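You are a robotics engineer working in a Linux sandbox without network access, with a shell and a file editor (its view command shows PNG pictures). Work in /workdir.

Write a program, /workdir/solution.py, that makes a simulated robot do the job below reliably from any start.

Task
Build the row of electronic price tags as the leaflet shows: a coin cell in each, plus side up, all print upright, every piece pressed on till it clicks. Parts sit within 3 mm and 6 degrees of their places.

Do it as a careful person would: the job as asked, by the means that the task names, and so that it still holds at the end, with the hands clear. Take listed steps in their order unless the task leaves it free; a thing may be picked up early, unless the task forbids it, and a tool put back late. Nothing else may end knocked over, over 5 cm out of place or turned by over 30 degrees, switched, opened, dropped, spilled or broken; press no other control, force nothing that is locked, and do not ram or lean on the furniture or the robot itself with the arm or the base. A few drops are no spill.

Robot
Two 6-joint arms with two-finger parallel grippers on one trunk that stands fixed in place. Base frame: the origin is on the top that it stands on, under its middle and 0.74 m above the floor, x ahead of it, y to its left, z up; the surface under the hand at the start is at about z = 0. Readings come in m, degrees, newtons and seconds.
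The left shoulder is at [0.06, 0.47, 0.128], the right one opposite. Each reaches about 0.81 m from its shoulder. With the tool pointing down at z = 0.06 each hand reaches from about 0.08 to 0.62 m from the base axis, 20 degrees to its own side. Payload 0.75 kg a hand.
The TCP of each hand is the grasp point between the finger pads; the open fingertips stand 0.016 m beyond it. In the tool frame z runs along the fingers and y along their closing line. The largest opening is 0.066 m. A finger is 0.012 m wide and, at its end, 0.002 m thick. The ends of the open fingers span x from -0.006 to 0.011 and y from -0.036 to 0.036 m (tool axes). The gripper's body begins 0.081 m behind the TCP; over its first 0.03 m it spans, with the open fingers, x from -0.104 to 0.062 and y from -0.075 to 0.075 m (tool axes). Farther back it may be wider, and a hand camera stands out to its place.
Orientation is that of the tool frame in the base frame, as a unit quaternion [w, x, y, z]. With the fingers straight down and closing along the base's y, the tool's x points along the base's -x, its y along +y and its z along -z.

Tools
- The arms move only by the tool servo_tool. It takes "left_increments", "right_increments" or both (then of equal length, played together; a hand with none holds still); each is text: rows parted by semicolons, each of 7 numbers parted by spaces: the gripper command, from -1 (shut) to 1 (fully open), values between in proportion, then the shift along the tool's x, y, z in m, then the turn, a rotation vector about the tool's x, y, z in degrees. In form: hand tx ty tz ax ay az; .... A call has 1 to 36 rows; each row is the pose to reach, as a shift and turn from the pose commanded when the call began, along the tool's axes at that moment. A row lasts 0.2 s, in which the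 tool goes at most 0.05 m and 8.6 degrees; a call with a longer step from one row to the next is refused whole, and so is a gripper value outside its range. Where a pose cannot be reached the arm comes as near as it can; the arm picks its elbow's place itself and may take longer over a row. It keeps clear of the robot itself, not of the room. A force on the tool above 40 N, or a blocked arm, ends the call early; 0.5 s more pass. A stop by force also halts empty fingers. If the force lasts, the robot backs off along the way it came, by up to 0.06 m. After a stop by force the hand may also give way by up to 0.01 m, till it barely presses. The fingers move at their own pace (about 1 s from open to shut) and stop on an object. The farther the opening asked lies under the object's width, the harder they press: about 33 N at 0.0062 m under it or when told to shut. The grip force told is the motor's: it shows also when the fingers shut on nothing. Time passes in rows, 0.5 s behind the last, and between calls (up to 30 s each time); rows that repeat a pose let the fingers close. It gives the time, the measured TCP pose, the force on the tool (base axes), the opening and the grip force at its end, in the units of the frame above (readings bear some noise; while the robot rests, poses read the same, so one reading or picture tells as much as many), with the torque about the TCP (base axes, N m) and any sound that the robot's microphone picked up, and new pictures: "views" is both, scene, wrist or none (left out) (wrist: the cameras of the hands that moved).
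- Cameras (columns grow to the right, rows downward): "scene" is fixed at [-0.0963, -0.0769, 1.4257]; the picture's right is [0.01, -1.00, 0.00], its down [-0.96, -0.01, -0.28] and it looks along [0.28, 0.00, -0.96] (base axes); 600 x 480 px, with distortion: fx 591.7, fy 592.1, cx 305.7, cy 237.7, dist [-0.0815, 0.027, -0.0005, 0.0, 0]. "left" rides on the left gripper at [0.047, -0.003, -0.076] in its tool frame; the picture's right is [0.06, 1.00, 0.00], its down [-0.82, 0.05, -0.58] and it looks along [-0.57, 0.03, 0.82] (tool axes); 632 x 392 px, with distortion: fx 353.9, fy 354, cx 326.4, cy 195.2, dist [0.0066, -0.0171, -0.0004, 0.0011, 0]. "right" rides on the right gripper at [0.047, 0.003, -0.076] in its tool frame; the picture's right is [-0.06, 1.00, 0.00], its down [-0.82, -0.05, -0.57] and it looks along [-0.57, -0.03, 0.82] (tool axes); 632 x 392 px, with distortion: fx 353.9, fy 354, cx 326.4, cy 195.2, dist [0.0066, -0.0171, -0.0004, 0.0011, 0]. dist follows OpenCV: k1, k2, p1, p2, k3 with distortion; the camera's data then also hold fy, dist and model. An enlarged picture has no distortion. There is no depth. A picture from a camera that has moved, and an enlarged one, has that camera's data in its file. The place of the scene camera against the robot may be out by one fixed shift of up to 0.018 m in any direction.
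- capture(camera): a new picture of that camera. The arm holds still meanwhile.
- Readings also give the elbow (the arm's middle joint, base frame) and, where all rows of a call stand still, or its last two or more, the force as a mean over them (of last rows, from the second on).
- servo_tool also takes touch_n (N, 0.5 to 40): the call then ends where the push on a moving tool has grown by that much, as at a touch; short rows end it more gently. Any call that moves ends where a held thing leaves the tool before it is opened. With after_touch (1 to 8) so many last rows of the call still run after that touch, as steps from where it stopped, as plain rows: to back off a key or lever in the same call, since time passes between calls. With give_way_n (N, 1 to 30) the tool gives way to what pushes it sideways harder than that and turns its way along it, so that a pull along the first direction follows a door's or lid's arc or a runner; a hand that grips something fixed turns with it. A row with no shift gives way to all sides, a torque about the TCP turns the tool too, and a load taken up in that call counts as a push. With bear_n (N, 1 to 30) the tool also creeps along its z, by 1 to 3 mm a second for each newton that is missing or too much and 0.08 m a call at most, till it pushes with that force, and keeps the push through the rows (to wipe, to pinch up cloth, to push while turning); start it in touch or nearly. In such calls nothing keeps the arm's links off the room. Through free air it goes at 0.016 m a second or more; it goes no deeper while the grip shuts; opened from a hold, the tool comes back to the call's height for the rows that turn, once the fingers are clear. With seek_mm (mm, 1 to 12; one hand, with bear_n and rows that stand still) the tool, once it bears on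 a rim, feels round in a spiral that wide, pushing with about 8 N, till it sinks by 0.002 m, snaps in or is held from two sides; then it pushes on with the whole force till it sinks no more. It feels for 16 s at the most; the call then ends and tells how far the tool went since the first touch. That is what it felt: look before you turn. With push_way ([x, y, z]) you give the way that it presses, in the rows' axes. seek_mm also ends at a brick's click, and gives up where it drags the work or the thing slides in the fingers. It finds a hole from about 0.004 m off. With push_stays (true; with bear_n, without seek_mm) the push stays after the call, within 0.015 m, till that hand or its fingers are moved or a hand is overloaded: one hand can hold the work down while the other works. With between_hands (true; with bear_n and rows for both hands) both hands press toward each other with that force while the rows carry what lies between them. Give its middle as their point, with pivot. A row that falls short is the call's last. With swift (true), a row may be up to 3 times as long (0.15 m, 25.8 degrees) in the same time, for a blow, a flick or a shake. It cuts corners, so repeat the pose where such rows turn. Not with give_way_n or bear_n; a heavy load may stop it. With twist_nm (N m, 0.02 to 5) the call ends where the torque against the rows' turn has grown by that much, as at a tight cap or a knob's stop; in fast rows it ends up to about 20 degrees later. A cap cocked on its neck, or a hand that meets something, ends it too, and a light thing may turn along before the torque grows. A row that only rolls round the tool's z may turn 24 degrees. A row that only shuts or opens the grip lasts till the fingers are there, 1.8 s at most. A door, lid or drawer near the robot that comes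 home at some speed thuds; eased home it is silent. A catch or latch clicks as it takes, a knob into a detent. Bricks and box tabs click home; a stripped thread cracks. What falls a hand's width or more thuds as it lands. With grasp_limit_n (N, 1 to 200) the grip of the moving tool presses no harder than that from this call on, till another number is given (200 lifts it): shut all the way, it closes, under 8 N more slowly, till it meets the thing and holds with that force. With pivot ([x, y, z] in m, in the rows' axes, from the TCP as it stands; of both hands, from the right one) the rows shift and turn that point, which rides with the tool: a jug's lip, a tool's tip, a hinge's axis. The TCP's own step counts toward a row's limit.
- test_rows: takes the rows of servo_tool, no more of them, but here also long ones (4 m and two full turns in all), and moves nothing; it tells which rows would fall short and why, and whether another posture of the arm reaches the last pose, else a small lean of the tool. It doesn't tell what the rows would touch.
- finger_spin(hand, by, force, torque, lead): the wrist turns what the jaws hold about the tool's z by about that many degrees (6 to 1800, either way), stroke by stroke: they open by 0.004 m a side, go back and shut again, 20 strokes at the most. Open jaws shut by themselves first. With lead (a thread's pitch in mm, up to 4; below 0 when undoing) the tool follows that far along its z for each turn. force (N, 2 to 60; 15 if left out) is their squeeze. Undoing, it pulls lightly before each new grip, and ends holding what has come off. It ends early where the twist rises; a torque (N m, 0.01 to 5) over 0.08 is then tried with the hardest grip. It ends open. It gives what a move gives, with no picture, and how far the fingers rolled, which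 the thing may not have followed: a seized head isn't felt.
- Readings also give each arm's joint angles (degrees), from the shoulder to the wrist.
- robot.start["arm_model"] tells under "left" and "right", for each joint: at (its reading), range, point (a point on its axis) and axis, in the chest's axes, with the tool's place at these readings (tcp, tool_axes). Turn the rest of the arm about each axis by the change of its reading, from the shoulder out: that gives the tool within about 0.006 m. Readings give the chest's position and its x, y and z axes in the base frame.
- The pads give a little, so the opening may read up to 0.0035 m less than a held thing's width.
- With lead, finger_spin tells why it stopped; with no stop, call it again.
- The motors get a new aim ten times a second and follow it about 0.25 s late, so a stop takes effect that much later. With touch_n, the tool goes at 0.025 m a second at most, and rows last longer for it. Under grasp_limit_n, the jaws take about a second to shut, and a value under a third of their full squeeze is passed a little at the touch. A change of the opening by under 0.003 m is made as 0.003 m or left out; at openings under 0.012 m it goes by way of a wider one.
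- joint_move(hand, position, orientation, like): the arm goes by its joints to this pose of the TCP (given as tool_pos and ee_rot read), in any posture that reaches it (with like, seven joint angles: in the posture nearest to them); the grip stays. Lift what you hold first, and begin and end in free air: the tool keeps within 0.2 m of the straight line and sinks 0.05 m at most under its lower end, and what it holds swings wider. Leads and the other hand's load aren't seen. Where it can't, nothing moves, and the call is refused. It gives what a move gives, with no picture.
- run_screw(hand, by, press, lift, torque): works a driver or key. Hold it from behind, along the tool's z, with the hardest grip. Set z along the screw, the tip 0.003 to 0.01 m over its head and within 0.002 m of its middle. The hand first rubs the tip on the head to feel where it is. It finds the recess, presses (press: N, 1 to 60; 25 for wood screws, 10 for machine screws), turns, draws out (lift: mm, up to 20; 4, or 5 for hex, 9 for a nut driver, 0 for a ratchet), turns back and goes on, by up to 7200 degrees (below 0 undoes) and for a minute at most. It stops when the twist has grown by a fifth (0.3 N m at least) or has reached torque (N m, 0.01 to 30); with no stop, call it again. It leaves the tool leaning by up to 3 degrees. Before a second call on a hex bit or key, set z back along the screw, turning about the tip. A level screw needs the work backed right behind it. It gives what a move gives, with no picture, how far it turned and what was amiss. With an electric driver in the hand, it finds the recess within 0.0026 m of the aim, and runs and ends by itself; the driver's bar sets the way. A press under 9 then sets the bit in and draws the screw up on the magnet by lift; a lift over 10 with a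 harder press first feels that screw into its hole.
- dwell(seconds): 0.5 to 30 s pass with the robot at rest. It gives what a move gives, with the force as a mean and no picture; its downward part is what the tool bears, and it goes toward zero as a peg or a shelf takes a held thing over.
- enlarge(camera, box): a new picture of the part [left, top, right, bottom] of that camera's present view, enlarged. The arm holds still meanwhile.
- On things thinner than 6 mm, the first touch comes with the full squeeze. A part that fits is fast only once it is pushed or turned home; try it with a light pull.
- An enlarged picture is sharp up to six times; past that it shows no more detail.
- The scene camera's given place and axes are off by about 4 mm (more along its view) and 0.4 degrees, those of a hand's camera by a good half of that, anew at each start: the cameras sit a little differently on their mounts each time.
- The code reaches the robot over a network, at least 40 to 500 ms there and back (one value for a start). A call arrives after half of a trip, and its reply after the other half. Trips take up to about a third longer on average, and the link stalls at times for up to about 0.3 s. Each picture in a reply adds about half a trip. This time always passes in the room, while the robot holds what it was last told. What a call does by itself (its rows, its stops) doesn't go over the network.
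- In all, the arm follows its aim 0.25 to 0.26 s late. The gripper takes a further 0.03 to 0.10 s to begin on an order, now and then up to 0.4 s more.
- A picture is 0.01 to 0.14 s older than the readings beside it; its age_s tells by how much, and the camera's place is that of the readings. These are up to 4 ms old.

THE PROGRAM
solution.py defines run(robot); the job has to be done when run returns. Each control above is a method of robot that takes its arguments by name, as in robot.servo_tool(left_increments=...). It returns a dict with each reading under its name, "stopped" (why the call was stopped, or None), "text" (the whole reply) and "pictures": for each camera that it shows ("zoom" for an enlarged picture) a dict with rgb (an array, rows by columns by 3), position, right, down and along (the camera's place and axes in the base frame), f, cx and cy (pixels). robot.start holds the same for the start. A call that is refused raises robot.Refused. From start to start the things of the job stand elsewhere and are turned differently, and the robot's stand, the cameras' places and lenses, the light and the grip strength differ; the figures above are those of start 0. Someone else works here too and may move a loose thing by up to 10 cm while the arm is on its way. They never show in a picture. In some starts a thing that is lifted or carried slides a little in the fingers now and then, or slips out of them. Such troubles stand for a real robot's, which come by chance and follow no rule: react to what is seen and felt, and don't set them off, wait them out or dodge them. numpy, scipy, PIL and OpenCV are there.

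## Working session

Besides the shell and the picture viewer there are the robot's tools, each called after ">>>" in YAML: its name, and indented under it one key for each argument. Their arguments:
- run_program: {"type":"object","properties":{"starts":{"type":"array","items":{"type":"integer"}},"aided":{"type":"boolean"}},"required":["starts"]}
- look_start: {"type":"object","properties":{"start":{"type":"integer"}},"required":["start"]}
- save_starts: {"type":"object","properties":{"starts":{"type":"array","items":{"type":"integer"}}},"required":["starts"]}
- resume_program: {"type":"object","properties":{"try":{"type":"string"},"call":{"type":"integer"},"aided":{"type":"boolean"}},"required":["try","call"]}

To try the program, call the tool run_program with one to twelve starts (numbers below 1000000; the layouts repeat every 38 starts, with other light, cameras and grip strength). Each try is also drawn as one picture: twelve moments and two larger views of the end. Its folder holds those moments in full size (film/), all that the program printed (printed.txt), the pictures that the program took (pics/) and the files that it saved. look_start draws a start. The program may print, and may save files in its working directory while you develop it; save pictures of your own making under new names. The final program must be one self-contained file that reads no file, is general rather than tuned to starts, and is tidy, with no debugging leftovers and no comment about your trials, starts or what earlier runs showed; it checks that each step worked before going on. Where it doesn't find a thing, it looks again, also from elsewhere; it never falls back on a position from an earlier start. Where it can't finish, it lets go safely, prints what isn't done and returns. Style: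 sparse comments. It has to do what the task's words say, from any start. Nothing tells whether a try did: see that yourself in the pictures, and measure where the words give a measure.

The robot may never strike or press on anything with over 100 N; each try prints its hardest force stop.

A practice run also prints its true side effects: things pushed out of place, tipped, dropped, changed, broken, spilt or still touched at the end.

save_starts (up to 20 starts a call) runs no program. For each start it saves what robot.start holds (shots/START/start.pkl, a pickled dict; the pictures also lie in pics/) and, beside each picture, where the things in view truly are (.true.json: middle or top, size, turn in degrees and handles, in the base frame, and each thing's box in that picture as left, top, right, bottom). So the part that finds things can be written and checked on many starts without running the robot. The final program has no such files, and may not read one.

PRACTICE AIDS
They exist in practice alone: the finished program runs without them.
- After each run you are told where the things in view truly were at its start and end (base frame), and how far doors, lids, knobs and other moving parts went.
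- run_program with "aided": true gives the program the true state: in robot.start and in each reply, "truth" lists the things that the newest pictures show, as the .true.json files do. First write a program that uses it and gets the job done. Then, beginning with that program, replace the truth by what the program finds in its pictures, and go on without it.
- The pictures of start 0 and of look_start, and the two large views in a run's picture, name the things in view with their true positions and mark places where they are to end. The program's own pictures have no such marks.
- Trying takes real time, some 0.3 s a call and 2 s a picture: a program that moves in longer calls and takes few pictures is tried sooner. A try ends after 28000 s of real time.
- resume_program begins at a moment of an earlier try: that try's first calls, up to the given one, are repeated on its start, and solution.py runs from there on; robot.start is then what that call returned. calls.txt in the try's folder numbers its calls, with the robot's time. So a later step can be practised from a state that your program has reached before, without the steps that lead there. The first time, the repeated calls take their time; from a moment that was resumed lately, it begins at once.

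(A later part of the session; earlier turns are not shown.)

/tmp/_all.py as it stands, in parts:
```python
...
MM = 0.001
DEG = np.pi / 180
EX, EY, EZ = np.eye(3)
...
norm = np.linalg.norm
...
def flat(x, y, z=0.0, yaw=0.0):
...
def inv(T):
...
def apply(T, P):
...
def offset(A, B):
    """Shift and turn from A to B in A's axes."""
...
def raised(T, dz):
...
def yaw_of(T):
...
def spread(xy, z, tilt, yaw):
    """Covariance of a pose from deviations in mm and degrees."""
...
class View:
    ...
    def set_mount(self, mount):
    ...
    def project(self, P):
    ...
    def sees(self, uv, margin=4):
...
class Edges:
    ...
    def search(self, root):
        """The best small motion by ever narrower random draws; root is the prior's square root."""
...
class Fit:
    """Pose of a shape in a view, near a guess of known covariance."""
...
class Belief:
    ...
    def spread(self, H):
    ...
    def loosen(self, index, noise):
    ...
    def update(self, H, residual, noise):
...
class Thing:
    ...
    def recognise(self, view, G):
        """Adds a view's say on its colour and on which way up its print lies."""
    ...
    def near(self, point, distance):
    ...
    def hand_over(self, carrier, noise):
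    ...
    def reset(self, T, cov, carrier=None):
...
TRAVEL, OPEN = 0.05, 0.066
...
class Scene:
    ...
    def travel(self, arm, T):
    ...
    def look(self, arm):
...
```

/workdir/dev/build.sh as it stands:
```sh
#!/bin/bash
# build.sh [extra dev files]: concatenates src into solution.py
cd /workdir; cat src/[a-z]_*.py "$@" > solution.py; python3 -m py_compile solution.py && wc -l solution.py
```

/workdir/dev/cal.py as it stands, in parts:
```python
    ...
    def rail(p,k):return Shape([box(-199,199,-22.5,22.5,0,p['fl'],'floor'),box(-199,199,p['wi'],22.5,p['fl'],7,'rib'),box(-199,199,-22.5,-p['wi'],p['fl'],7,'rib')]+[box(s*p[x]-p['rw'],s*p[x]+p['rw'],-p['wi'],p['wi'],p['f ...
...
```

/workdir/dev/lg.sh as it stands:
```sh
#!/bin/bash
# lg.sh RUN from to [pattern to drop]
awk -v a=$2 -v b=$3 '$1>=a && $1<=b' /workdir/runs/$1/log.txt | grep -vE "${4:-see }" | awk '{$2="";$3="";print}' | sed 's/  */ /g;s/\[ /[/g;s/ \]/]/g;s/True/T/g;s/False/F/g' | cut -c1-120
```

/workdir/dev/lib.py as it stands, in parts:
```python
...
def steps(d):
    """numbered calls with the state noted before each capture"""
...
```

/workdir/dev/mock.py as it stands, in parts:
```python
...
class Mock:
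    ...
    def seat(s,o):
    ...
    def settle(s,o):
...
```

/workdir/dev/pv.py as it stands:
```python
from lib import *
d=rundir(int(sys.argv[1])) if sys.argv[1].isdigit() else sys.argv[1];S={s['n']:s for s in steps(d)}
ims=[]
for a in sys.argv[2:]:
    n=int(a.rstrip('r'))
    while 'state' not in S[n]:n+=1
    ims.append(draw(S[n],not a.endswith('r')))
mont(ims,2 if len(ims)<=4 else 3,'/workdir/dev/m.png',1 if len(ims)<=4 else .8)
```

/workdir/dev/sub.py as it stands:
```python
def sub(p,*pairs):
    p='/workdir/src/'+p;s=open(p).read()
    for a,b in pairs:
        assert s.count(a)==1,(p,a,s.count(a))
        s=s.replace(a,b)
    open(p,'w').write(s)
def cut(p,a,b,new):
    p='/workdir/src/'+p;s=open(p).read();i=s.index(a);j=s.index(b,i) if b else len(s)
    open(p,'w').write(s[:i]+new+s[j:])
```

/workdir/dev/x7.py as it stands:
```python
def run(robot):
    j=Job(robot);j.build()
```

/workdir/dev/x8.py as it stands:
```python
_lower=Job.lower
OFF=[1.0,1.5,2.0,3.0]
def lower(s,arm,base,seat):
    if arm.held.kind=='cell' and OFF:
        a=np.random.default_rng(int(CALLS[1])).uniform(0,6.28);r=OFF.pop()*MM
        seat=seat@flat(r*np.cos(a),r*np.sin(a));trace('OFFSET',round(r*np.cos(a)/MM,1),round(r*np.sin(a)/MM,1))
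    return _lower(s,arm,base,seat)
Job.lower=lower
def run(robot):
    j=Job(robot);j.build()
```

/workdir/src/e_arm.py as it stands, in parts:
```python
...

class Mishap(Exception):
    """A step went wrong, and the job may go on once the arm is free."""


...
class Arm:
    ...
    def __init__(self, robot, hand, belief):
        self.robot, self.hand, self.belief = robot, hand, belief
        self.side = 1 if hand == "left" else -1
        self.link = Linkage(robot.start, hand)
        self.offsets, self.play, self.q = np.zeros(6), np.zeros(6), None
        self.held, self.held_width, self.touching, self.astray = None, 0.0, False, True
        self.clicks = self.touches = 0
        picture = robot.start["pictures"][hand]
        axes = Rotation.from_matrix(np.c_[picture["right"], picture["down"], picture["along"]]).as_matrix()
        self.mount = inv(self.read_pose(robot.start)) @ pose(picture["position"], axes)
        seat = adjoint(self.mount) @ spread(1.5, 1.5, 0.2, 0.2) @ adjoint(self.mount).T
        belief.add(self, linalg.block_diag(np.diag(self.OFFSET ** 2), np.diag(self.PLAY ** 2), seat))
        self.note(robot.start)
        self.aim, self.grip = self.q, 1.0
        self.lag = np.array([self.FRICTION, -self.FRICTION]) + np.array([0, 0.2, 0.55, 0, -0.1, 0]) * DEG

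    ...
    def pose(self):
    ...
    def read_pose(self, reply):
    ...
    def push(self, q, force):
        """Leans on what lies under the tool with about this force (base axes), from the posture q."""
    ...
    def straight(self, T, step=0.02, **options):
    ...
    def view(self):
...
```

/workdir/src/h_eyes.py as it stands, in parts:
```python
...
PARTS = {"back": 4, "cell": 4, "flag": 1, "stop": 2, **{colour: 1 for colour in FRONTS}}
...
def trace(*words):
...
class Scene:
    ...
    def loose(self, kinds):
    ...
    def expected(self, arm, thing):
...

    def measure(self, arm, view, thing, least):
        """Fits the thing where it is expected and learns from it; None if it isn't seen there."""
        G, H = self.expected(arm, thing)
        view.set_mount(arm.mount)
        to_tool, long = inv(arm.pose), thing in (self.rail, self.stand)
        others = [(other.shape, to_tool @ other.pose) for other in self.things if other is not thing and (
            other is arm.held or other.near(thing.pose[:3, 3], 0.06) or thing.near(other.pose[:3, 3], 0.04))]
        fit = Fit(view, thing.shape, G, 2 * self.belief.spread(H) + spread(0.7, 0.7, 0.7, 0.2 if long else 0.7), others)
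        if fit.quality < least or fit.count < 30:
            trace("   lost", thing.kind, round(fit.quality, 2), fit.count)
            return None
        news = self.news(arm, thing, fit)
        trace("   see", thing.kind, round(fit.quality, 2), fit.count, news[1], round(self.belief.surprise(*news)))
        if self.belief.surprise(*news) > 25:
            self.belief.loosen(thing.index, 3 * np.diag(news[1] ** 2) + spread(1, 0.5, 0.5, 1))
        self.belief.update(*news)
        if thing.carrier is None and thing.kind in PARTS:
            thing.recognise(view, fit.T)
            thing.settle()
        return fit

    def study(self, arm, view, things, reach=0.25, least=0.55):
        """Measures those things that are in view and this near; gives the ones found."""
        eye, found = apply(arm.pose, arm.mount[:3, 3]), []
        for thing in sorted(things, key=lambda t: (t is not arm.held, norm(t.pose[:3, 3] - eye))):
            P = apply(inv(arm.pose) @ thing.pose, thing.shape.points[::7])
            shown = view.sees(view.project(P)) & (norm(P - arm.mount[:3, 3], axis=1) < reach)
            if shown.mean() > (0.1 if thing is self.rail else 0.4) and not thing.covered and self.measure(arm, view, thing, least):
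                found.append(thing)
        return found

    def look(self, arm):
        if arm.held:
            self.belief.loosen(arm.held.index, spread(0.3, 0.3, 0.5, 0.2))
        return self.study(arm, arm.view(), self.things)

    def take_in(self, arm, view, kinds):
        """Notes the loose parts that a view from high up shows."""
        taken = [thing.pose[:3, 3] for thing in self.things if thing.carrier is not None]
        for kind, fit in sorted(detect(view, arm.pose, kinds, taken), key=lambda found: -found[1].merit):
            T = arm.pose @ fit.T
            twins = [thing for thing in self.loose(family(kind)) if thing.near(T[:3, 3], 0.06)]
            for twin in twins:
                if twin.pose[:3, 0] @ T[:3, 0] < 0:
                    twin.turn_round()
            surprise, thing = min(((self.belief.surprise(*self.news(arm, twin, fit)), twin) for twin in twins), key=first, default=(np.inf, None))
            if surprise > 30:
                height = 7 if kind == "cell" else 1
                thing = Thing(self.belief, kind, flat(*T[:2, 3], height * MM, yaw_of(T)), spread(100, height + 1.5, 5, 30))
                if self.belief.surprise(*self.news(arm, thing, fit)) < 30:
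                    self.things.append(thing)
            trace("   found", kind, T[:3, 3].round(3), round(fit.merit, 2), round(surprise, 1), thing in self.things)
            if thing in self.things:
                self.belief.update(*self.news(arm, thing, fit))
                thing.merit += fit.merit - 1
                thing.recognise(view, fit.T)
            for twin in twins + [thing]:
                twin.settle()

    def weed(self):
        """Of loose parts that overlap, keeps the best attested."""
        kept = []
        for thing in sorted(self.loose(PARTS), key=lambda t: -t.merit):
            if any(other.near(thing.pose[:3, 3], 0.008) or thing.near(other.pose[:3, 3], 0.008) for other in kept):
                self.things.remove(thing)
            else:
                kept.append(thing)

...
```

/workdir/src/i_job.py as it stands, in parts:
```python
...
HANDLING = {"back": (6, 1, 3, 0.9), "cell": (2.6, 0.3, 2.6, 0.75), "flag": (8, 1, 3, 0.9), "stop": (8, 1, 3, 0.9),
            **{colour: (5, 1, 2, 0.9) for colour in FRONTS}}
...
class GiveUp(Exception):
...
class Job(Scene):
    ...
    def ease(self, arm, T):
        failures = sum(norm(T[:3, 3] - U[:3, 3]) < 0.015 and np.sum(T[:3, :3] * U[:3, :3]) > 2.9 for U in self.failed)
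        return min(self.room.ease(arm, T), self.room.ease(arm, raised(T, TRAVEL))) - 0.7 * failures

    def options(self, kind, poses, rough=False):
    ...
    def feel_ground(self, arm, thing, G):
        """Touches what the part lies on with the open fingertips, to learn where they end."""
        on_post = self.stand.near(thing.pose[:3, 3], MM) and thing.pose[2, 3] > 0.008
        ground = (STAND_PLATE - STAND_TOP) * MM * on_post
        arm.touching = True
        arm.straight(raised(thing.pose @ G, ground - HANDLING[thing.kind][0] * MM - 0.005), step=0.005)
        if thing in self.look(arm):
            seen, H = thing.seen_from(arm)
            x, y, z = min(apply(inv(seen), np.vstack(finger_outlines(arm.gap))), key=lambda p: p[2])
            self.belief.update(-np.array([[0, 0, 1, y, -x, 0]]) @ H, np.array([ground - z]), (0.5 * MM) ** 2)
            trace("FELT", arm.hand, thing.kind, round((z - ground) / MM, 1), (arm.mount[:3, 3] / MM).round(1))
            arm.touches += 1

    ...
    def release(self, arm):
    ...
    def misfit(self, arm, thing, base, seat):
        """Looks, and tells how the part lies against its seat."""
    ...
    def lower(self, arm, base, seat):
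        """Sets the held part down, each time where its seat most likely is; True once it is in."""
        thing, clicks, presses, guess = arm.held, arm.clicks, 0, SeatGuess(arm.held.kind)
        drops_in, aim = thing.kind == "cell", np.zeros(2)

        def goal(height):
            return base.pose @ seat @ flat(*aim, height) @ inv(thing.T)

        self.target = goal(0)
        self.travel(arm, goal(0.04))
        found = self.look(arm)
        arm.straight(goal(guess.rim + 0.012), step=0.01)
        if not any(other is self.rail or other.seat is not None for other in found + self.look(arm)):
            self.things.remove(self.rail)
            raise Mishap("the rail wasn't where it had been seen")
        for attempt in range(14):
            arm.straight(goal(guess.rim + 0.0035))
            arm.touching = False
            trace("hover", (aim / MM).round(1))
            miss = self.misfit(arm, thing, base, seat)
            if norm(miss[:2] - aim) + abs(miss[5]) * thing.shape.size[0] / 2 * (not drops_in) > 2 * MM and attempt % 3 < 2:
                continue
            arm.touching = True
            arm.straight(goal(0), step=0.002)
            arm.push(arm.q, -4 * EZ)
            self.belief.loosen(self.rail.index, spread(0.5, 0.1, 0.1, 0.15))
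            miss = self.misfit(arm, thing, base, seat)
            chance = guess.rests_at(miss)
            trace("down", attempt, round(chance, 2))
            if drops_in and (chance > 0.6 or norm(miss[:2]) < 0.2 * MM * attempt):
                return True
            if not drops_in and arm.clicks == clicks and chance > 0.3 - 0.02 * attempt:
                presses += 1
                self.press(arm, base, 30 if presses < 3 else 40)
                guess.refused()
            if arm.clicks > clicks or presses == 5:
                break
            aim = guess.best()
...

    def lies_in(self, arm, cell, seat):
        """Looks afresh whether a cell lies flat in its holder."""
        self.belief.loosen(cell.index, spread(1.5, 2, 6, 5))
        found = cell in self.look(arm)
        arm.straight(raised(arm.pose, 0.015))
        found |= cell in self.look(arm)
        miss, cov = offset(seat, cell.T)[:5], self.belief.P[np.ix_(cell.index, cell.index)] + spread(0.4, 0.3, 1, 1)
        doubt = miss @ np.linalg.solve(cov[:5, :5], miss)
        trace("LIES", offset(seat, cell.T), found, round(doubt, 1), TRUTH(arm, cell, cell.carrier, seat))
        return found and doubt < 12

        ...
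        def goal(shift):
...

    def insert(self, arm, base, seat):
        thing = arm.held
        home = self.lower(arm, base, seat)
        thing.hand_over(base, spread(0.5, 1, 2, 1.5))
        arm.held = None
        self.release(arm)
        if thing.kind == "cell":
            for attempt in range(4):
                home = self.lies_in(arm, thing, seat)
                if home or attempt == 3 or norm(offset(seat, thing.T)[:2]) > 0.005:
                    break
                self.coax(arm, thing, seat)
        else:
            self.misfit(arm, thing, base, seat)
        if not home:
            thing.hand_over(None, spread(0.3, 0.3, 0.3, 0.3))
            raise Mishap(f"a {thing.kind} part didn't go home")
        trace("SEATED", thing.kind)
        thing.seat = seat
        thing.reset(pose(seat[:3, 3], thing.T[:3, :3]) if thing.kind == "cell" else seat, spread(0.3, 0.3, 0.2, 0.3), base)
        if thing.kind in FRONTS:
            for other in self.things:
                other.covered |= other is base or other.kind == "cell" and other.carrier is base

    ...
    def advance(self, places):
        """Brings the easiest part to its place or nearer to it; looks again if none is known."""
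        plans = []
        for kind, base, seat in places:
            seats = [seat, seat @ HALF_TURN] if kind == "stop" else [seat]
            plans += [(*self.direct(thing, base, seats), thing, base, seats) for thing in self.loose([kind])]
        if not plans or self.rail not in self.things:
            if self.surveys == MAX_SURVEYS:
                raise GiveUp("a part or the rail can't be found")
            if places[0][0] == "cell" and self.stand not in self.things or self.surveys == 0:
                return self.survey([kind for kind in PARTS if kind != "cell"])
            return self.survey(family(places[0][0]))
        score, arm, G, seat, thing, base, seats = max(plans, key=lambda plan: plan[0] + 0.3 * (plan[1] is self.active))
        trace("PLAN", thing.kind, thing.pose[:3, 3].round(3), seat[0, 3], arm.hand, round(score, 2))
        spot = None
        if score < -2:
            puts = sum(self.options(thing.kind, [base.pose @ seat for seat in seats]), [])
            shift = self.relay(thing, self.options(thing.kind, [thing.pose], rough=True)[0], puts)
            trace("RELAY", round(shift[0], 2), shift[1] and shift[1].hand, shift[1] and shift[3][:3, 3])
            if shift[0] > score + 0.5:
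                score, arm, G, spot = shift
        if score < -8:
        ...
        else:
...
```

```bash
cd /workdir; awk '$1>=323 && $1<=331' /tmp/mock/log.txt | cut -c1-110; awk '$1>=384 && $1<=397' /tmp/mock/log.txt | cut -c1-110 | head -24
```

```text
 323  466 p123 shut 0.0367
 325  467 p124    see black 1.0 254 [ 0.  -0.3 -0.  -0.  -0.  -0. ] 0
 325  467 p124    see stop 0.98 64 [-0.2 -0.  -0.  -0.4 -0.2 -0.3] 0
 325  467 p124 held [-0.2  0.   0.2  0.   0.   0. ]
 328  473 p125    see black 1.0 254 [ 0. -0. -0. -0. -0. -0.] 0
 328  473 p125    lost cell 0.0 0
 328  473 p125    lost back 0.04 46
 328  473 p125    lost rail 0.0 0
 330  475 p126    see black 1.0 254 [ 0.  -0.  -0.1 -0.2 -0.  -0. ] 0
 330  475 p126    lost cell 0.0 0
 330  475 p126    lost back 0.0 0
 330  475 p126    lost rail 0.0 0
 330  475 p126 MISHAP the rail wasn't where it had been seen
 385  581 p148    see black 1.0 250 [ 0.  -0.   0.  -0.1 -0.  -0. ] 0
 385  581 p148    see back 1.0 36 [ 0.3 -0.2  0.9  2.  -1.   0.1] 1
 385  581 p148    lost cell 0.0 0
 385  581 p148    see back 1.0 113 [-0.2  0.2 -0.2  0.9 -0.6  0.1] 1
 385  581 p148    see cell 0.92 40 [ 0.3  0.5 -0.2  3.8 -1.9  2.2] 4
 385  581 p148    see rail 0.92 153 [ 1.8 -0.2  0.9 -0.2  0.1 -0. ] 2
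 387  583 p149    see black 0.98 252 [ 0.1 -0.   0.1 -0.1 -0.1  0. ] 0
 387  583 p149    see back 1.0 42 [ 0.1 -0.   0.1  0.6 -0.7  0.2] 1
 387  583 p149    lost cell 0.0 0
 387  583 p149    see back 0.96 266 [-0.2  0.2  0.2  0.6 -0.3 -0. ] 1
 387  583 p149    see cell 0.76 68 [-2.3  0.  -1.5  0.3  1.6  0.8] 1
 387  583 p149    see rail 0.99 125 [ 1.5 -0.1  0.4 -0.3  0.2 -0.1] 3
 388  584 p149 hover [0. 0.]
 389  584 p150    see black 1.0 252 [-0.1  0.  -0.1  0.1  0.1 -0. ] 0
 389  584 p150    lost back 1.0 18
 389  584 p150    lost cell 0.0 0
 389  584 p150    see back 0.97 328 [-0.2  0.1 -0.1  0.4 -0.1 -0. ] 1
 389  584 p150    see cell 0.79 68 [-2.1 -0.  -1.1 -0.1  2.5 -0.5] 4
 389  584 p150    see rail 0.99 152 [-0.1 -0.1 -0.3 -0.2 -0.1 -0.1] 1
 389  584 p150   miss black [ 0.2 -0.2  5.2 -0.1  0.1 -0. ] True False true 0.2 0.0 6 yaw -0 tilt 0
 392  589 p151    see black 0.99 252 [ 0.   0.  -0.1  0.1 -0.1 -0. ] 0
 392  589 p151    lost back 1.0 18
 392  589 p151    lost cell 0.0 0
 392  589 p151    see back 0.97 340 [-0.1  0.1 -0.1  0.4 -0.1 -0. ] 0
```

```bash
cd /workdir/dev; cat > _e.py <<'EOF'
from sub import *
sub('i_job.py',
('''        return min(self.room.ease(arm, T), self.room.ease(arm, raised(T, TRAVEL))) - 0.7 * failures
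''','''        # Over the rail, the camera sees more of it when it faces the rail's middle.
        blind = self.rail.near(T[:3, 3], 0.01) * np.clip(4 * T[:3, 0] @ (self.rail.pose - T)[:3, 3], 0, 0.5)
        return min(self.room.ease(arm, T), self.room.ease(arm, raised(T, TRAVEL))) - 0.7 * failures - blind
'''),
('''        self.travel(arm, goal(0.04))
        found = self.look(arm)
        arm.straight(goal(guess.rim + 0.012), step=0.01)
''','''        beside = max((goal(0.04) @ pose(EY * y) for y in (0.04, -0.04)), key=lambda T: self.room.ease(arm, T))
        self.travel(arm, beside)
        found = self.look(arm)
        arm.straight(goal(0.025))
        arm.straight(goal(guess.rim + 0.012), step=0.01)
'''))
EOF
python3 _e.py; cd ..; dev/build.sh dev/log.py dev/x8.py dev/rec.py
```

```text
1570 solution.py
```

>>> run_program:
  starts: [0,24]
  aided: true

```text
start 0: the program crashed; ended at 735 s after 514 calls; force stops 0; side effects: none; picture: runs/020_start0/film.png
truly, at the start (base frame, m): tag rail middle [0.383, -0.052, 0.007], turned -92.0 degrees; coin cell middle [0.261, 0.078, 0.016], turned -85.0 degrees; coin cell middle [0.266, 0.028, 0.016], turned -85.0 degrees; coin cell middle [0.27, -0.022, 0.016], turned -85.0 degrees; coin cell middle [0.274, -0.071, 0.016], turned -85.0 degrees; end stop middle [0.173, 0.005, 0.008], turned -115.0 degrees; tag back middle [0.428, 0.277, 0.006], turned -83.0 degrees; noodle sauce tag front middle [0.255, -0.454, 0.005], turned 165.0 degrees; tag back middle [0.118, 0.196, 0.006], turned 153.0 degrees; pickled greens tag front middle [0.234, -0.349, 0.005], turned 151.0 degrees; sale flag middle [0.255, -0.266, 0.008], turned 105.0 degrees; tag back middle [0.274, 0.255, 0.006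], turned -49.0 degrees; stock powder tag front middle [0.446, -0.45, 0.005], turned 175.0 degrees; tag back middle [0.128, 0.31, 0.006], turned -36.0 degrees; table salt tag front middle [0.141, -0.194, 0.005], turned 8.0 degrees; end stop middle [0.287, -0.137, 0.008], turned 32.0 degrees
truly, at the end (base frame, m): tag rail middle [0.383, -0.053, 0.007], turned -92.0 degrees; coin cell middle [0.387, 0.093, 0.013], turned -93.0 degrees; coin cell middle [0.382, -0.098, 0.013], turned -93.0 degrees; coin cell middle [0.38, -0.176, 0.013], turned -91.0 degrees; coin cell middle [0.387, -0.094, 0.018], turned -85.0 degrees; end stop middle [0.173, 0.005, 0.008], turned -115.0 degrees; tag back middle [0.387, 0.082, 0.013], turned -92.0 degrees; tag back middle [0.381, -0.11, 0.013], turned -92.0 degrees; pickled greens tag front middle [0.234, -0.349, 0.005], turned 151.0 degrees; sale flag middle [0.255, -0.266, 0.008], turned 105.0 degrees; tag back middle [0.385, 0.004, 0.013], turned -92.0 degrees; stock powder tag front middle [0.446, -0.45, 0.005], turned 175.0 degrees; tag back middle [0.379, -0.188, 0.013], turned -91.0 degrees; table salt tag front middle [0.141, -0.194, 0.005], turned 8.0 degrees; end stop middle [0.287, -0.137, 0.008], turned 32.0 degrees; rubber mat middle [0.383, -0.052, 0.002], turned -92.0 degrees
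Traceback (most recent call last):
  File "solution.py", line 1486, in fill
    self.advance(todo)
    ~~~~~~~~~~~~^^^^^^
  File "solution.py", line 1472, in advance
    self.pick(arm, thing, G)
    ~~~~~~~~~^^^^^^^^^^^^^^^
  File "solution.py", line 1288, in pick
    raise Mishap("a grasp missed")
<run_path>.Mishap: a grasp missed

During handling of the above exception, another exception occurred:

Traceback (most recent call last):
  File "solution.py", line 1570, in run
    _run(r)
    ~~~~^^^
  File "solution.py", line 1538, in run
    j=Job(robot);j.build()
                 ~~~~~~~^^
  File "solution.py", line 1508, in build
    self.stages()
    ~~~~~~~~~~~^^
  File "solution.py", line 1500, in stages
    self.fill([("cell", back, flat(RING_X * MM, 0, CELL_SEAT * MM)) for back in backs])
    ~~~~~~~~~^^^^^^^^^^^^^^^^^^^^^^^^^^^^^^^^^^^^^^^^^^^^^^^^^^^^^^^^^^^^^^^^^^^^^^^^^^
  File "solution.py", line 1492, in fill
    raise GiveUp(f"too many steps failed; the last: {mishap}")
<run_path>.GiveUp: too many steps failed; the last: a grasp missed

start 24: the program crashed; ended at 603 s after 394 calls; force stops 4, the hardest at 49 N; side effects: none; picture: runs/020_start24/film.png
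truly, at the start (base frame, m): tag rail middle [0.37, 0.056, 0.007], turned -82.0 degrees; coin cell middle [0.22, 0.066, 0.016], turned -92.0 degrees; coin cell middle [0.219, 0.016, 0.016], turned -92.0 degrees; coin cell middle [0.217, -0.033, 0.016], turned -92.0 degrees; coin cell middle [0.216, -0.083, 0.016], turned -92.0 degrees; tag back middle [0.173, 0.193, 0.006], turned 164.0 degrees; noodle sauce tag front middle [0.317, -0.124, 0.006], turned -141.0 degrees; tag back middle [0.111, 0.279, 0.006], turned -67.0 degrees; pickled greens tag front middle [0.17, -0.254, 0.005], turned -148.0 degrees; sale flag middle [0.231, -0.367, 0.008], turned -49.0 degrees; tag back middle [0.359, 0.302, 0.007], turned 36.0 degrees; stock powder tag front middle [0.27, -0.496, 0.005], turned 0.0 degrees; tag back middle [0.234, 0.324, 0.006], turned -175.0 degrees; table salt tag front middle [0.306, -0.307, 0.005], turned 87.0 degrees; end stop middle [0.101, 0.003, 0.008], turned 0.0 degrees; rubber mat middle [0.37, 0.056, 0.002], turned -82.0 degrees
truly, at the end (base frame, m): tag rail middle [0.367, 0.054, 0.007], turned -82.0 degrees; coin cell middle [0.386, -0.068, 0.014], turned -82.0 degrees; coin cell middle [0.259, 0.162, 0.003], turned -179.0 degrees; coin cell middle [0.216, -0.084, 0.016], turned -92.0 degrees; tag back middle [0.359, 0.111, 0.013], turned -83.0 degrees; noodle sauce tag front middle [0.316, -0.124, 0.006], turned -141.0 degrees; tag back middle [0.385, -0.079, 0.013], turned -82.0 degrees; pickled greens tag front middle [0.17, -0.254, 0.005], turned -148.0 degrees; sale flag middle [0.231, -0.367, 0.008], turned -49.0 degrees; tag back middle [0.374, -0.002, 0.013], turned -82.0 degrees; stock powder tag front middle [0.27, -0.496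, 0.005], turned 0.0 degrees; tag back middle [0.348, 0.188, 0.013], turned -83.0 degrees; table salt tag front middle [0.306, -0.307, 0.005], turned 87.0 degrees; end stop middle [0.101, 0.003, 0.008], turned 0.0 degrees; rubber mat middle [0.37, 0.057, 0.002], turned -82.0 degrees; cell stand middle [0.218, -0.009, 0.007], turned -92.0 degrees
Traceback (most recent call last):
  File "solution.py", line 1570, in run
    _run(r)
    ~~~~^^^
  File "solution.py", line 1538, in run
    j=Job(robot);j.build()
                 ~~~~~~~^^
  File "solution.py", line 1508, in build
    self.stages()
    ~~~~~~~~~~~^^
  File "solution.py", line 1500, in stages
    self.fill([("cell", back, flat(RING_X * MM, 0, CELL_SEAT * MM)) for back in backs])
    ~~~~~~~~~^^^^^^^^^^^^^^^^^^^^^^^^^^^^^^^^^^^^^^^^^^^^^^^^^^^^^^^^^^^^^^^^^^^^^^^^^^
  File "solution.py", line 1486, in fill
    self.advance(todo)
    ~~~~~~~~~~~~^^^^^^
  File "solution.py", line 1471, in advance
    raise GiveUp(f"a {thing.kind} part is out of reach")
<run_path>.GiveUp: a cell part is out of reach
```

```bash
cd /workdir; for r in 020_start0 020_start24; do echo $r; dev/lg.sh $r 33 2000 "see |lost|pick miss|hover|down|miss |push|held \[|snap|shut 0.0(37|36|22)|PLAN back|SEATED back" | cut -c1-100; done
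```

```text
020_start0
39 FELT left back 2.7 [48.9 0. -77.4]
71 FELT left back 0.5 [49.9 0.8 -77.7]
93 RELAY -0.23 left [0.12 -0.04 0.]
100 FELT left back 0.0 [49.9 1.1 -77.7]
122 FELT right back 1.2 [47.2 4.5 -76.6]
146 RELAY -0.87 left [0.12 -0.06 0.]
154 FELT left back 0.6 [50.3 1.1 -77.8]
180 FELT right back 0.1 [46.4 4. -76.8]
202 PLAN cell [0.267 0.028 0.014] -0.012 right -0.21
209 FELT right cell 1.3 [46.1 4.3 -77.2]
221 OFFSET 1.4 -2.6
261 LIES [0.8 -2.7 2.6 3.6 1.5 0.3] T 84.3 true 1.1 -3.4 0 yaw 1 tilt 9
270 LIES [1.4 -5. -0.5 -14.3 -5.1 0.8] T 145.0 true 1.1 -2.4 0 yaw 1 tilt 7
270 MISHAP a cell part didn't go home
270 PLAN cell [0.377 -0.101 0.012] -0.012 right -0.21
286 shut 0.0068
287 MISHAP a grasp missed
287 PLAN cell [0.271 -0.022 0.014] -0.012 right -0.21
294 FELT right cell 1.4 [46.1 4.5 -77.6]
300 OFFSET -2.0 -0.4
339 LIES [-0.3 -0.3 1.6 7.3 1.2 1.2] T 10.2 true 0.0 -0.4 0 yaw 1 tilt 0
339 SEATED cell
339 PLAN cell [0.263 0.078 0.015] -0.012 left -0.21
346 FELT left cell 0.5 [50.2 0.5 -78.]
355 OFFSET 0.8 -1.3
385 LIES [0.7 -0.8 1.3 -2. -0.1 -1.] T 4.3 true 0.0 -0.4 0 yaw -1 tilt 0
385 SEATED cell
385 PLAN cell [0.275 -0.072 0.014] -0.012 right -0.21
393 FELT right cell 0.9 [46.3 4.7 -77.7]
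402 OFFSET -0.2 1.0
461 LIES [-0.7 2.6 5.9 -1.9 0.6 0.1] T 160.5 true -0.1 3.6 5 yaw 1 tilt 0
470 LIES [-0.1 1.6 5.7 -1.1 0.9 0.4] T 104.4 true -0.1 2.6 5 yaw 1 tilt 0
479 LIES [-1.9 2.3 6.1 -0.2 0.5 0.5] T 158.0 true -2.1 2.5 5 yaw 1 tilt 0
488 LIES [-2.7 3. 6.2 1.5 -0.2 0.] T 209.3 true -2.1 3.5 5 yaw 1 tilt 0
488 MISHAP a cell part didn't go home
488 PLAN cell [0.381 -0.1 0.012] -0.012 right -1.55
490 LOSE cell [0.381 -0.1 0.012]
497 MISHAP a part wasn't where it had been seen
497 PLAN cell [0.384 -0.098 0.016] -0.012 right -2.25
497 RELAY -1.71 right [0.2 -0.06 0.]
504 shut 0.0
505 MISHAP a grasp missed
505 PLAN cell [0.385 -0.097 0.016] -0.012 right -2.19
505 RELAY -1.72 right [0.2 -0.06 0.]
513 shut 0.0
514 MISHAP a grasp missed
020_start24
38 !! servo_tool stopped in row 9 (left hand): the force on the tool passed its limit at 43 N (the r
39 FELT left back 2.4 [48.3 -3.1 -76.9]
74 FELT left back 0.1 [48.4 -3.3 -77.1]
105 FELT left back 0.0 [48.5 -2.5 -77.1]
132 RELAY -0.91 left [0.1 0.08 0.]
139 FELT left back 0.3 [48.7 -3. -77.1]
161 FELT right back 3.6 [48.5 4. -78.7]
189 PLAN cell [0.216 0.065 0.014] -0.012 right -0.21
196 FELT right cell 2.1 [49.2 4.8 -79.7]
205 OFFSET 2.8 1.0
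261 LIES [0.7 2.7 2.8 3. -1.9 0.3] T 62.6 true 1.4 3.5 0 yaw -1 tilt 7
270 LIES [1.3 3.2 1.9 4.6 -2.2 0.1] T 78.7 true 0.3 2.7 0 yaw -1 tilt 7
279 LIES [1.2 2.2 3.3 4. -2.6 -1.6] T 62.9 true 1.2 2.5 0 yaw -1 tilt 7
288 LIES [0.4 -2.6 -1.5 -9.8 -5.4 -8.6] T 89.0 true 0.3 2.7 0 yaw -1 tilt 7
288 MISHAP a cell part didn't go home
288 PLAN cell [0.38 -0.071 0.009] -0.012 right -0.21
292 LOSE cell [0.38 -0.073 0.005]
299 found cell [0.214 -0.08 -0.] 1.78 3.7 T
299 MISHAP a part wasn't where it had been seen
299 PLAN cell [0.217 0.015 0.012] -0.012 left -0.21
306 FELT left cell 1.5 [48.7 -3.2 -77.4]
318 OFFSET 1.1 -1.7
333 LIES [0.4 -1.3 1.6 -3.9 -0. -0.2] T 8.4 true 0.8 -0.6 0 yaw 0 tilt 0
333 SEATED cell
333 PLAN cell [0.215 -0.035 0.012] -0.012 left -0.21
339 FELT left cell 0.6 [48.7 -3.2 -77.5]
345 OFFSET -0.1 1.5
381 !! servo_tool stopped in row 9 (left hand): the force on the tool passed its limit at 41 N (the 
384 !! servo_tool stopped in row 3 (left hand): the force on the tool passed its limit at 40 N (the 
386 !! servo_tool stopped in row 3 (left hand): the force on the tool passed its limit at 49 N (the 
386 MISHAP the arm was held up
394 PLAN cell [0.259 0.16 -0.004] -0.012 left -9.21
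394 RELAY -9.21 left [0.26 0.16 0.]
```

```bash
cd /workdir/dev; f(){ ./lg.sh $1 $2 $3 "see |hover|pick miss|lost" | awk '/miss cell/{l=$0;next} /down/{print l,$4;l="";next} {if(l)print l;l="";print}' | sed 's/miss cell//;s/yaw.*tilt/t/' | cut -c1-250; }; f 020_start0 300 385 | grep -B2 LIES; f 020_start24 318 400; grep -E "^ +38 " ../runs/020_start24/log.txt | cut -c1-420; python3 t18.py 20 left 1 1 >/dev/null; python3 - <<'EOF'
from lib import *
S=steps('/workdir/runs/020_start24')
for s in S:
    if 35<=s['n']<=42 or 376<=s['n']<=388:
        r=s['r']
        if 'left_tool_pos' in r:print(s['n'],s['name'],r['left_tool_pos'],r['left_force'],r.get('left_mean force'),r['left_finger_gap'],s['k'].get('left_increments','').split(';')[-1][:60])
EOF
```

```text
329  [-1. 1.8 2.3 0.5 0.5 -0.] T T true -1.1 1.8 2 t 1 0.0
334  [1.6 1.3 0.2 0.2 0. -0.4] T T true 1.0 -0.1 0 t 1 0.9
339 LIES [-0.3 -0.3 1.6 7.3 1.2 1.2] T 10.2 true 0.0 -0.4 0 t 0
--
375  [0. 1.6 -0.6 -0.1 0.4 -0.1] T T true -0.8 1.9 0 t 1 0.52
380  [0. 1.4 -0.4 -0.1 0.1 -0.1] T T true -0.8 0.9 0 t 0 0.96
385 LIES [0.7 -0.8 1.3 -2. -0.1 -1.] T 4.3 true 0.0 -0.4 0 t 0
318 held [0.2 -1.1 -0.5 0.3 0.3 -0.3]
318 OFFSET 1.1 -1.7
328  [-0.6 1. 0.4 -0.6 -0. 0.3] T T true -0.3 1.0 0 t 0 0.85
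333 LIES [0.4 -1.3 1.6 -3.9 -0. -0.2] T 8.4 true 0.8 -0.6 0 t 0
333 SEATED cell
333 PLAN cell [0.215 -0.035 0.012] -0.012 left -0.21
339 FELT left cell 0.6 [48.7 -3.2 -77.5]
343 shut 0.0228
345 held [-0.1 -0.9 -0. -0.5 1.2 0.2]
345 OFFSET -0.1 1.5
355  [-1.1 3.9 -4.6 -6.2 0.8 0.8] F F true -6.8 -24.4 9 t 4 0.0
362  [-5.2 -6. -2. -13.5 2.9 0.4] T F true -14.3 -35.5 -2 t 27 0.0
371  [-3.6 -9.1 -1. -0. 0.6 -0.1] T F true -13.1 -42.7 -5 t 68 0.0
376  [3.9 10. -0.9 -1. -0. -0.4] T F true -7.2 -43.5 13 t 78 0.0
380  [0.3 16.1 2. 1.1 0.6 1.2] T F true -10.5 -46.1 19 t 81
381 !! servo_tool stopped in row 9 (left hand): the force on the tool passed its limit at 41 N (the readings are from af
383  [0.7 16.9 1.4 -0.9 0.4 1.1] T F true -10.4 -45.1 19 t 81 0.0
384 !! servo_tool stopped in row 3 (left hand): the force on the tool passed its limit at 40 N (the readings are from af
385  [-0.9 21.7 3.9 1.3 0.9 1.5] T F true -11.7 -47.9 24 t 83
386 !! servo_tool stopped in row 3 (left hand): the force on the tool passed its limit at 49 N (the readings are from af
386 MISHAP the arm was held up
394 PLAN cell [0.259 0.16 -0.004] -0.012 left -9.21
394 RELAY -9.21 left [0.26 0.16 0.]
  38  130 p16 !! servo_tool stopped in row 9 (left hand): the force on the tool passed its limit at 43 N (the readings are from after the stop); the commanded pose is now the measured one stopped in row 9 (left hand): the force on the tool passed its limit at 43 N (the readings are from after the stop); the commanded pose is now the measured one
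36 servo_tool [0.2365, 0.3231, 0.0411] [1.9, 0.4, -1.0] None 0.054 0.636364 0.002886 -0.002496 0.029443 0.561130 0.914704 -0.61
38 servo_tool [0.2363, 0.3236, 0.0173] [-1.4, 1.5, 1.2] None 0.054 0.636364 0.002210 -0.002975 0.030936 0.576612 0.564110 -0.29
40 servo_tool [0.2397, 0.3224, 0.0363] [0.4, -0.2, 0.8] None 0.054 0.636364 0.001638 0.002244 -0.019500 -0.906532 0.694091 0.19
41 servo_tool [0.2398, 0.3219, 0.0249] [4.3, -2.1, -2.0] None 0.054 0.636364 0.000391 -0.000685 0.010276 0.129062 -0.025589 -0.0
377 servo_tool [0.2929, 0.2202, 0.0487] [3.9, 6.4, 23.2] None 0.0228 -1.000000 -0.000550 -0.000133 -0.007571 0.595727 -2.835774 -
379 servo_tool [0.2923, 0.2207, 0.0494] [1.8, 8.5, 29.2] None 0.0228 -1.000000 0.000241 -0.000162 -0.000327 -0.115428 -0.311653 -
381 servo_tool [0.2921, 0.2192, 0.0506] [0.3, 1.6, 3.0] None 0.0228 -1.000000 0.001112 -0.000408 0.005588 0.004017 -0.594763 -0.
382 servo_tool [0.2925, 0.2202, 0.0495] [2.3, 0.0, 15.1] [2.73, 0.83, 14.81] 0.0228 -1.000000 0.010866 0.003839 -0.000612 -0.672755 1.945322 0.8
384 servo_tool [0.2898, 0.2212, 0.0536] [-2.8, 1.3, 2.9] None 0.0228 -1.000000 0.005757 -0.002987 -0.005049 0.824132 -2.112534 -0
386 servo_tool [0.2894, 0.2214, 0.0545] [-1.5, 1.7, 4.5] None 0.0228 -1.000000 0.019519 -0.001334 -0.004868 1.012706 1.372749 1.1
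387 joint_move [0.2893, 0.2206, 0.0766] [0.6, -4.8, -4.7] None 0.0228 
388 servo_tool [0.2557, 0.1649, 0.0689] [2.8, -4.1, 0.0] None 0.0228 -1.000000 0.012890 -0.051841 -0.041682 77.027998 59.297645 7
```

```bash
cd /workdir/dev; ./lg.sh 020_start24 345 358 "xxx"; python3 pv.py ../runs/020_start24 345 347 350 352 355 357
```

```text
345 see cell 0.89 66 [-0.8 0.2 -0.4 -0.5 2.1 0.6] 1
345 see cell 0.9 84 [-0.4 0.2 -0.7 -0.7 -0.1 -1.] 0
345 see stand 0.79 491 [0.2 -0.2 1.3 -0.9 0. -0.1] 5
345 see back 0.78 110 [3.3 13.2 -10.1 -4.3 1.9 2.6] 8
345 see rail 0.81 206 [-2.1 -8.3 8.1 -0.9 0.3 0.1] 11
345 held [-0.1 -0.9 -0. -0.5 1.2 0.2]
345 OFFSET -0.1 1.5
347 see cell 0.63 65 [0.1 0.1 0.3 1.8 0.1 0.8] 1
347 lost back 0.5 486
347 lost cell 0.39 57
347 see back 0.68 261 [-8.4 9.5 -1. 1.7 4. 1.4] 51
347 lost rail 0.42 214
350 see cell 0.78 65 [0. -0. 0.2 1.3 -0.6 0.1] 1
350 lost back 0.52 266
350 see cell 0.62 45 [6. 3.4 -4.1 -1.6 -2.9 -0.] 4
350 lost rail 0.45 288
351 hover [0. 0.]
352 see cell 0.94 65 [0. -0.1 0.2 0.4 -0.6 -0.] 0
352 lost back 0.54 285
352 lost rail 0.46 296
352 miss cell [0.8 -0.8 5.7 -0.1 -0.3 -0.1] T F true -2.5 -21.9 19 yaw 1 tilt 5
355 lost cell 0.94 17
355 lost back 0.51 245
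355 see rail 0.62 336 [-2.9 -9.7 -1.7 5.3 0.3 -0.8] 48
355 miss cell [-1.1 3.9 -4.6 -6.2 0.8 0.8] F F true -6.8 -24.4 9 yaw 2 tilt 4
355 down 0 0.0
356 hover [0. 0.]
357 see cell 0.78 65 [-0.2 -0.2 0.1 -1.8 2.4 0.4] 2
357 lost back 0.27 294
357 lost cell 0.0 0
357 see stop 1.0 48 [2.1 -1.4 -1.1 -0.3 0.6 0.7] 3
357 see rail 0.68 344 [-2.4 -0.7 -1.7 8.4 0.3 0.1] 44
357 miss cell [2.9 2.7 8.8 -8.9 0.2 -0.1] T F true -5.6 -30.6 19 yaw 1 tilt 10
358 hover [0. 0.]
```

View /workdir/dev/m.png

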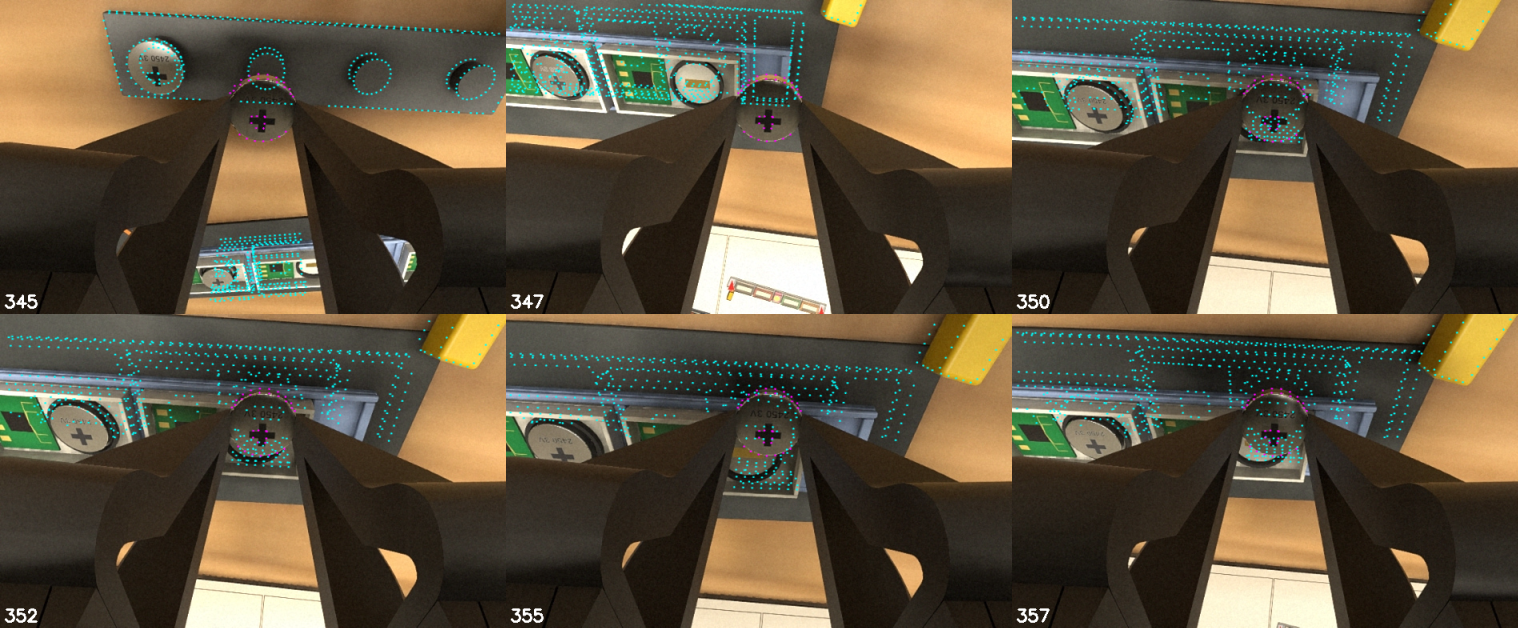

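```bash
cd /workdir/dev; ./lg.sh 020_start24 328 344 "pick miss|see cell|see stand"; python3 - <<'EOF'
import re,glob,collections,numpy as np
Q=collections.defaultdict(list)
for f in glob.glob('/workdir/runs/0(19|20)*/log.txt')+glob.glob('/workdir/runs/019*/log.txt')+glob.glob('/workdir/runs/020*/log.txt'):
    for l in open(f):
        m=re.search(r'see (\w+) ([\d.]+) (\d+) \[.*\] (\d+)',l)
        if m and not('24' in f and int(l.split()[0])>340):Q[m[1]].append((float(m[2]),int(m[3]),int(m[4])))
for k,v in Q.items():
    v=np.array(v);print(k,len(v),'q',np.percentile(v[:,0],[1,5,25,50]),'surp',np.percentile(v[:,2],[50,90,99,100]).round())
EOF
```

```text
328 see back 0.88 277 [0.1 -0.3 -0.1 0.3 -0.3 0.1] 1
328 see rail 0.86 444 [0. 0. -0.1 -0.5 0.1 0.1] 1
328 see back 0.89 192 [-0.6 0.3 -0.8 0.8 0.3 0.2] 1
328 miss cell [-0.6 1. 0.4 -0.6 -0. 0.3] T T true -0.3 1.0 0 yaw 0 tilt 0
328 down 0 0.85
331 see back 0.91 366 [0. -0.1 -0.1 0.4 -0.3 -0.2] 1
331 see back 0.9 399 [-0.1 0.1 -0.2 0.4 0.2 -0.1] 1
331 see rail 0.91 584 [0.1 -0.2 -0. -1. -0.2 -0.] 5
333 see back 0.92 412 [-0.1 0.3 -0.5 0.3 -0.3 -0.] 1
333 see back 0.94 527 [-0.1 0.1 -0.4 0.4 0.2 0.] 1
333 see rail 0.85 647 [-0. 0.2 -0.1 -0.9 0.1 0.1] 4
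333 see back 0.91 210 [0.5 0.4 -1.3 0.3 0.3 -0.2] 2
333 LIES [0.4 -1.3 1.6 -3.9 -0. -0.2] T 8.4 true 0.8 -0.6 0 yaw 0 tilt 0
333 SEATED cell
333 PLAN cell [0.215 -0.035 0.012] -0.012 left -0.21
335 see rail 0.81 221 [-1.6 -22.9 17.5 -2.8 -0.5 -0.2] 34
335 see back 0.78 194 [-0.5 18.5 -10.9 5.6 3.6 0.6] 51
337 lost back 0.94 16
337 see rail 0.77 243 [0.1 12.6 -10.5 2.4 -1.7 -2.7] 19
337 see back 0.91 53 [-2.2 -14.9 8.3 -3.3 -1.4 -1.9] 2
339 FELT left cell 0.6 [48.7 -3.2 -77.5]
342 see rail 0.84 222 [-6. -18.7 13.5 10.6 1.4 2.] 26
343 shut 0.0228
rail 487 q [0.6686 0.7    0.8    0.88  ] surp [ 4. 16. 48. 91.]
stand 81 q [0.7  0.72 0.83 0.88] surp [ 5. 14. 31. 39.]
back 775 q [0.69 0.72 0.8  0.87] surp [  1.   8.  46. 166.]
cell 687 q [0.65 0.7  0.8  0.89] surp [ 1.  6. 17. 38.]
stop 77 q [0.8176 0.838  0.92   0.97  ] surp [ 3. 10. 14. 15.]
orange 1 q [0.9 0.9 0.9 0.9] surp [7. 7. 7. 7.]
```

```bash
cd /workdir/dev; cat > _e.py <<'EOF'
from sub import *
cut('h_eyes.py','    def measure(self','    def take_in','''    def measure(self, arm, view, thing, least):
        """Fits the thing where it is expected, then farther round, and learns from it."""
        G, H = self.expected(arm, thing)
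        view.set_mount(arm.mount)
        to_tool, turn = inv(arm.pose), 0.2 if thing in (self.rail, self.stand) else 0.7
        others = [(other.shape, to_tool @ other.pose) for other in self.things if other is not thing and (
            other is arm.held or other.near(thing.pose[:3, 3], 0.06) or thing.near(other.pose[:3, 3], 0.04))]
        for wider, needed in (spread(0.7, 0.7, 0.7, turn), least), (spread(6, 1.5, 1.5, 6 * turn), 0.8):
            fit = Fit(view, thing.shape, G, 2 * self.belief.spread(H) + wider, others)
            if fit.count < 30:
                trace("   lost", thing.kind, round(fit.quality, 2), fit.count)
                return False
            news = self.news(arm, thing, fit)
            surprise = self.belief.surprise(*news)
            trace("   see", thing.kind, round(fit.quality, 2), fit.count, news[1], round(surprise))
            if fit.quality > max(needed, min(0.55 + 0.01 * surprise, 0.8)):
                break
        else:
            trace("   lost", thing.kind, round(fit.quality, 2), fit.count)
            return False
        if surprise > 25:
            if thing.seat is not None:
                return False
            self.belief.loosen(thing.index, 3 * np.diag(news[1] ** 2) + spread(1, 0.5, 0.5, 1))
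        self.belief.update(*news)
        if thing.carrier is None and thing.kind in PARTS:
            thing.recognise(view, fit.T)
            thing.settle()
        return True

    def study(self, arm, view, things, reach, least):
        """Measures those things that are in view and this near; gives the ones found."""
        found = []
        for thing in things:
            P = apply(inv(arm.pose) @ thing.pose, thing.shape.points[::7])
            shown = view.sees(view.project(P)) & (norm(P - arm.mount[:3, 3], axis=1) < reach)
            if shown.mean() > (0.1 if thing is self.rail else 0.4) and self.measure(arm, view, thing, least):
                found.append(thing)
        return found

    def look(self, arm):
        """Measures what the hand holds and what lies under it."""
        if arm.held:
            self.belief.loosen(arm.held.index, spread(0.3, 0.3, 0.5, 0.2))
        here = arm.pose[:3, 3]
        things = [thing for thing in self.things if thing.near(here, 0.065) and not thing.covered]
        things.sort(key=lambda thing: (thing is not arm.held, thing is not self.rail, norm(thing.pose[:3, 3] - here)))
        return self.study(arm, arm.view(), things, 0.25, 0.55)

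''')
sub('e_arm.py',('self.mount = inv(self.read_pose(robot.start)) @ pose(picture["position"], axes)',
 'self.mount = pose(-EZ * PAD_END) @ inv(self.read_pose(robot.start)) @ pose(picture["position"], axes)'),
('class Mishap','PAD_END = 0.0015  # the pads touch this much sooner than the nominal fingertips\n\n\nclass Mishap'))
sub('i_job.py',
('''ground - HANDLING[thing.kind][0] * MM - 0.005), step=0.005)
''','''ground - (HANDLING[thing.kind][0] + 1) * MM), step=0.004)
        arm.push(arm.q, -4 * EZ)
'''),
('''        def goal(height):
            return base.pose @ seat @ flat(*aim, height) @ inv(thing.T)

        self.target = goal(0)
''','''        self.target = base.pose @ seat @ inv(thing.T)

        def goal(height):
            T = base.pose @ seat @ flat(*aim, height) @ inv(thing.T)
            if norm(offset(self.target, T)[3:]) > 15 * DEG:
                raise Mishap("the part sits askew in the fingers")
            return T

        def sight():
            if not any(other is self.rail or other.seat is not None for other in found + self.look(arm)):
                self.things.remove(self.rail)
                raise Mishap("the rail wasn't where it had been seen")

'''),
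('''        if not any(other is self.rail or other.seat is not None for other in found + self.look(arm)):
            self.things.remove(self.rail)
            raise Mishap("the rail wasn't where it had been seen")
        for attempt''','''        sight()
        for attempt'''),
('if drops_in and (chance > 0.6 or norm(miss[:2]) < 0.2 * MM * attempt):','if drops_in and chance > 0.6:'),
)
cut('i_job.py','    def lies_in','        trace("SEATED"','''    def insert(self, arm, base, seat):
        thing = arm.held
        if not self.lower(arm, base, seat):
            arm.straight(raised(arm.pose, 0.02), step=0.007)
            arm.touching = False
            raise Mishap(f"a {thing.kind} part didn't go home")
        thing.reset(seat @ flat(0, 0, 0, yaw_of(inv(base.pose @ seat) @ thing.pose)), spread(1.5, 0.3, 1, 2), base)
        arm.held = None
        self.release(arm)
        if norm(self.misfit(arm, thing, base, seat)[:2]) > 2 * MM:
            thing.hand_over(None, spread(0.5, 1, 2, 1))
            raise Mishap(f"a {thing.kind} part lies beside its seat")
''')
sub('i_job.py',
('''        thing.reset(pose(seat[:3, 3], thing.T[:3, :3]) if thing.kind == "cell" else seat, spread(0.3, 0.3, 0.2, 0.3), base)
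''','''        if thing.kind != "cell":
            thing.reset(seat, spread(0.3, 0.3, 0.2, 0.3), base)
'''),
('''for thing in self.loose([kind])]
''','''for thing in self.loose([kind])]
        plans = [plan for plan in plans if self.rail.near(plan[4].pose[:3, 3], MM)] or plans
'''),
('''            raise GiveUp(f"a {thing.kind} part is out of reach")''','''            self.things.remove(thing)
            raise Mishap(f"a {thing.kind} part is out of reach")'''))
EOF
python3 _e.py; cd ..; dev/build.sh dev/log.py dev/x7.py dev/rec.py; timeout 570 python3 dev/mock.py 24 2>&1 | tail -8; grep -E "MISHAP|LOSE" /tmp/mock/log.txt | cut -c1-110 | head -40
```

```text
1552 solution.py
    self.stages()
    ~~~~~~~~~~~^^
  File "/workdir/solution.py", line 1490, in stages
    self.fill([("cell", back, flat(RING_X * MM, 0, CELL_SEAT * MM)) for back in backs])
    ~~~~~~~~~^^^^^^^^^^^^^^^^^^^^^^^^^^^^^^^^^^^^^^^^^^^^^^^^^^^^^^^^^^^^^^^^^^^^^^^^^^
  File "/workdir/solution.py", line 1482, in fill
    raise GiveUp(f"too many steps failed; the last: {mishap}")
GiveUp: too many steps failed; the last: a grasp missed
 225  357 p79 MISHAP the part sits askew in the fingers
 324  480 p116 MISHAP a cell part didn't go home
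 352  524 p125 MISHAP the rail wasn't where it had been seen
 417  635 p151 MISHAP a cell part lies beside its seat
 426  650 p154 MISHAP a grasp missed
 435  660 p157 MISHAP a grasp missed
```

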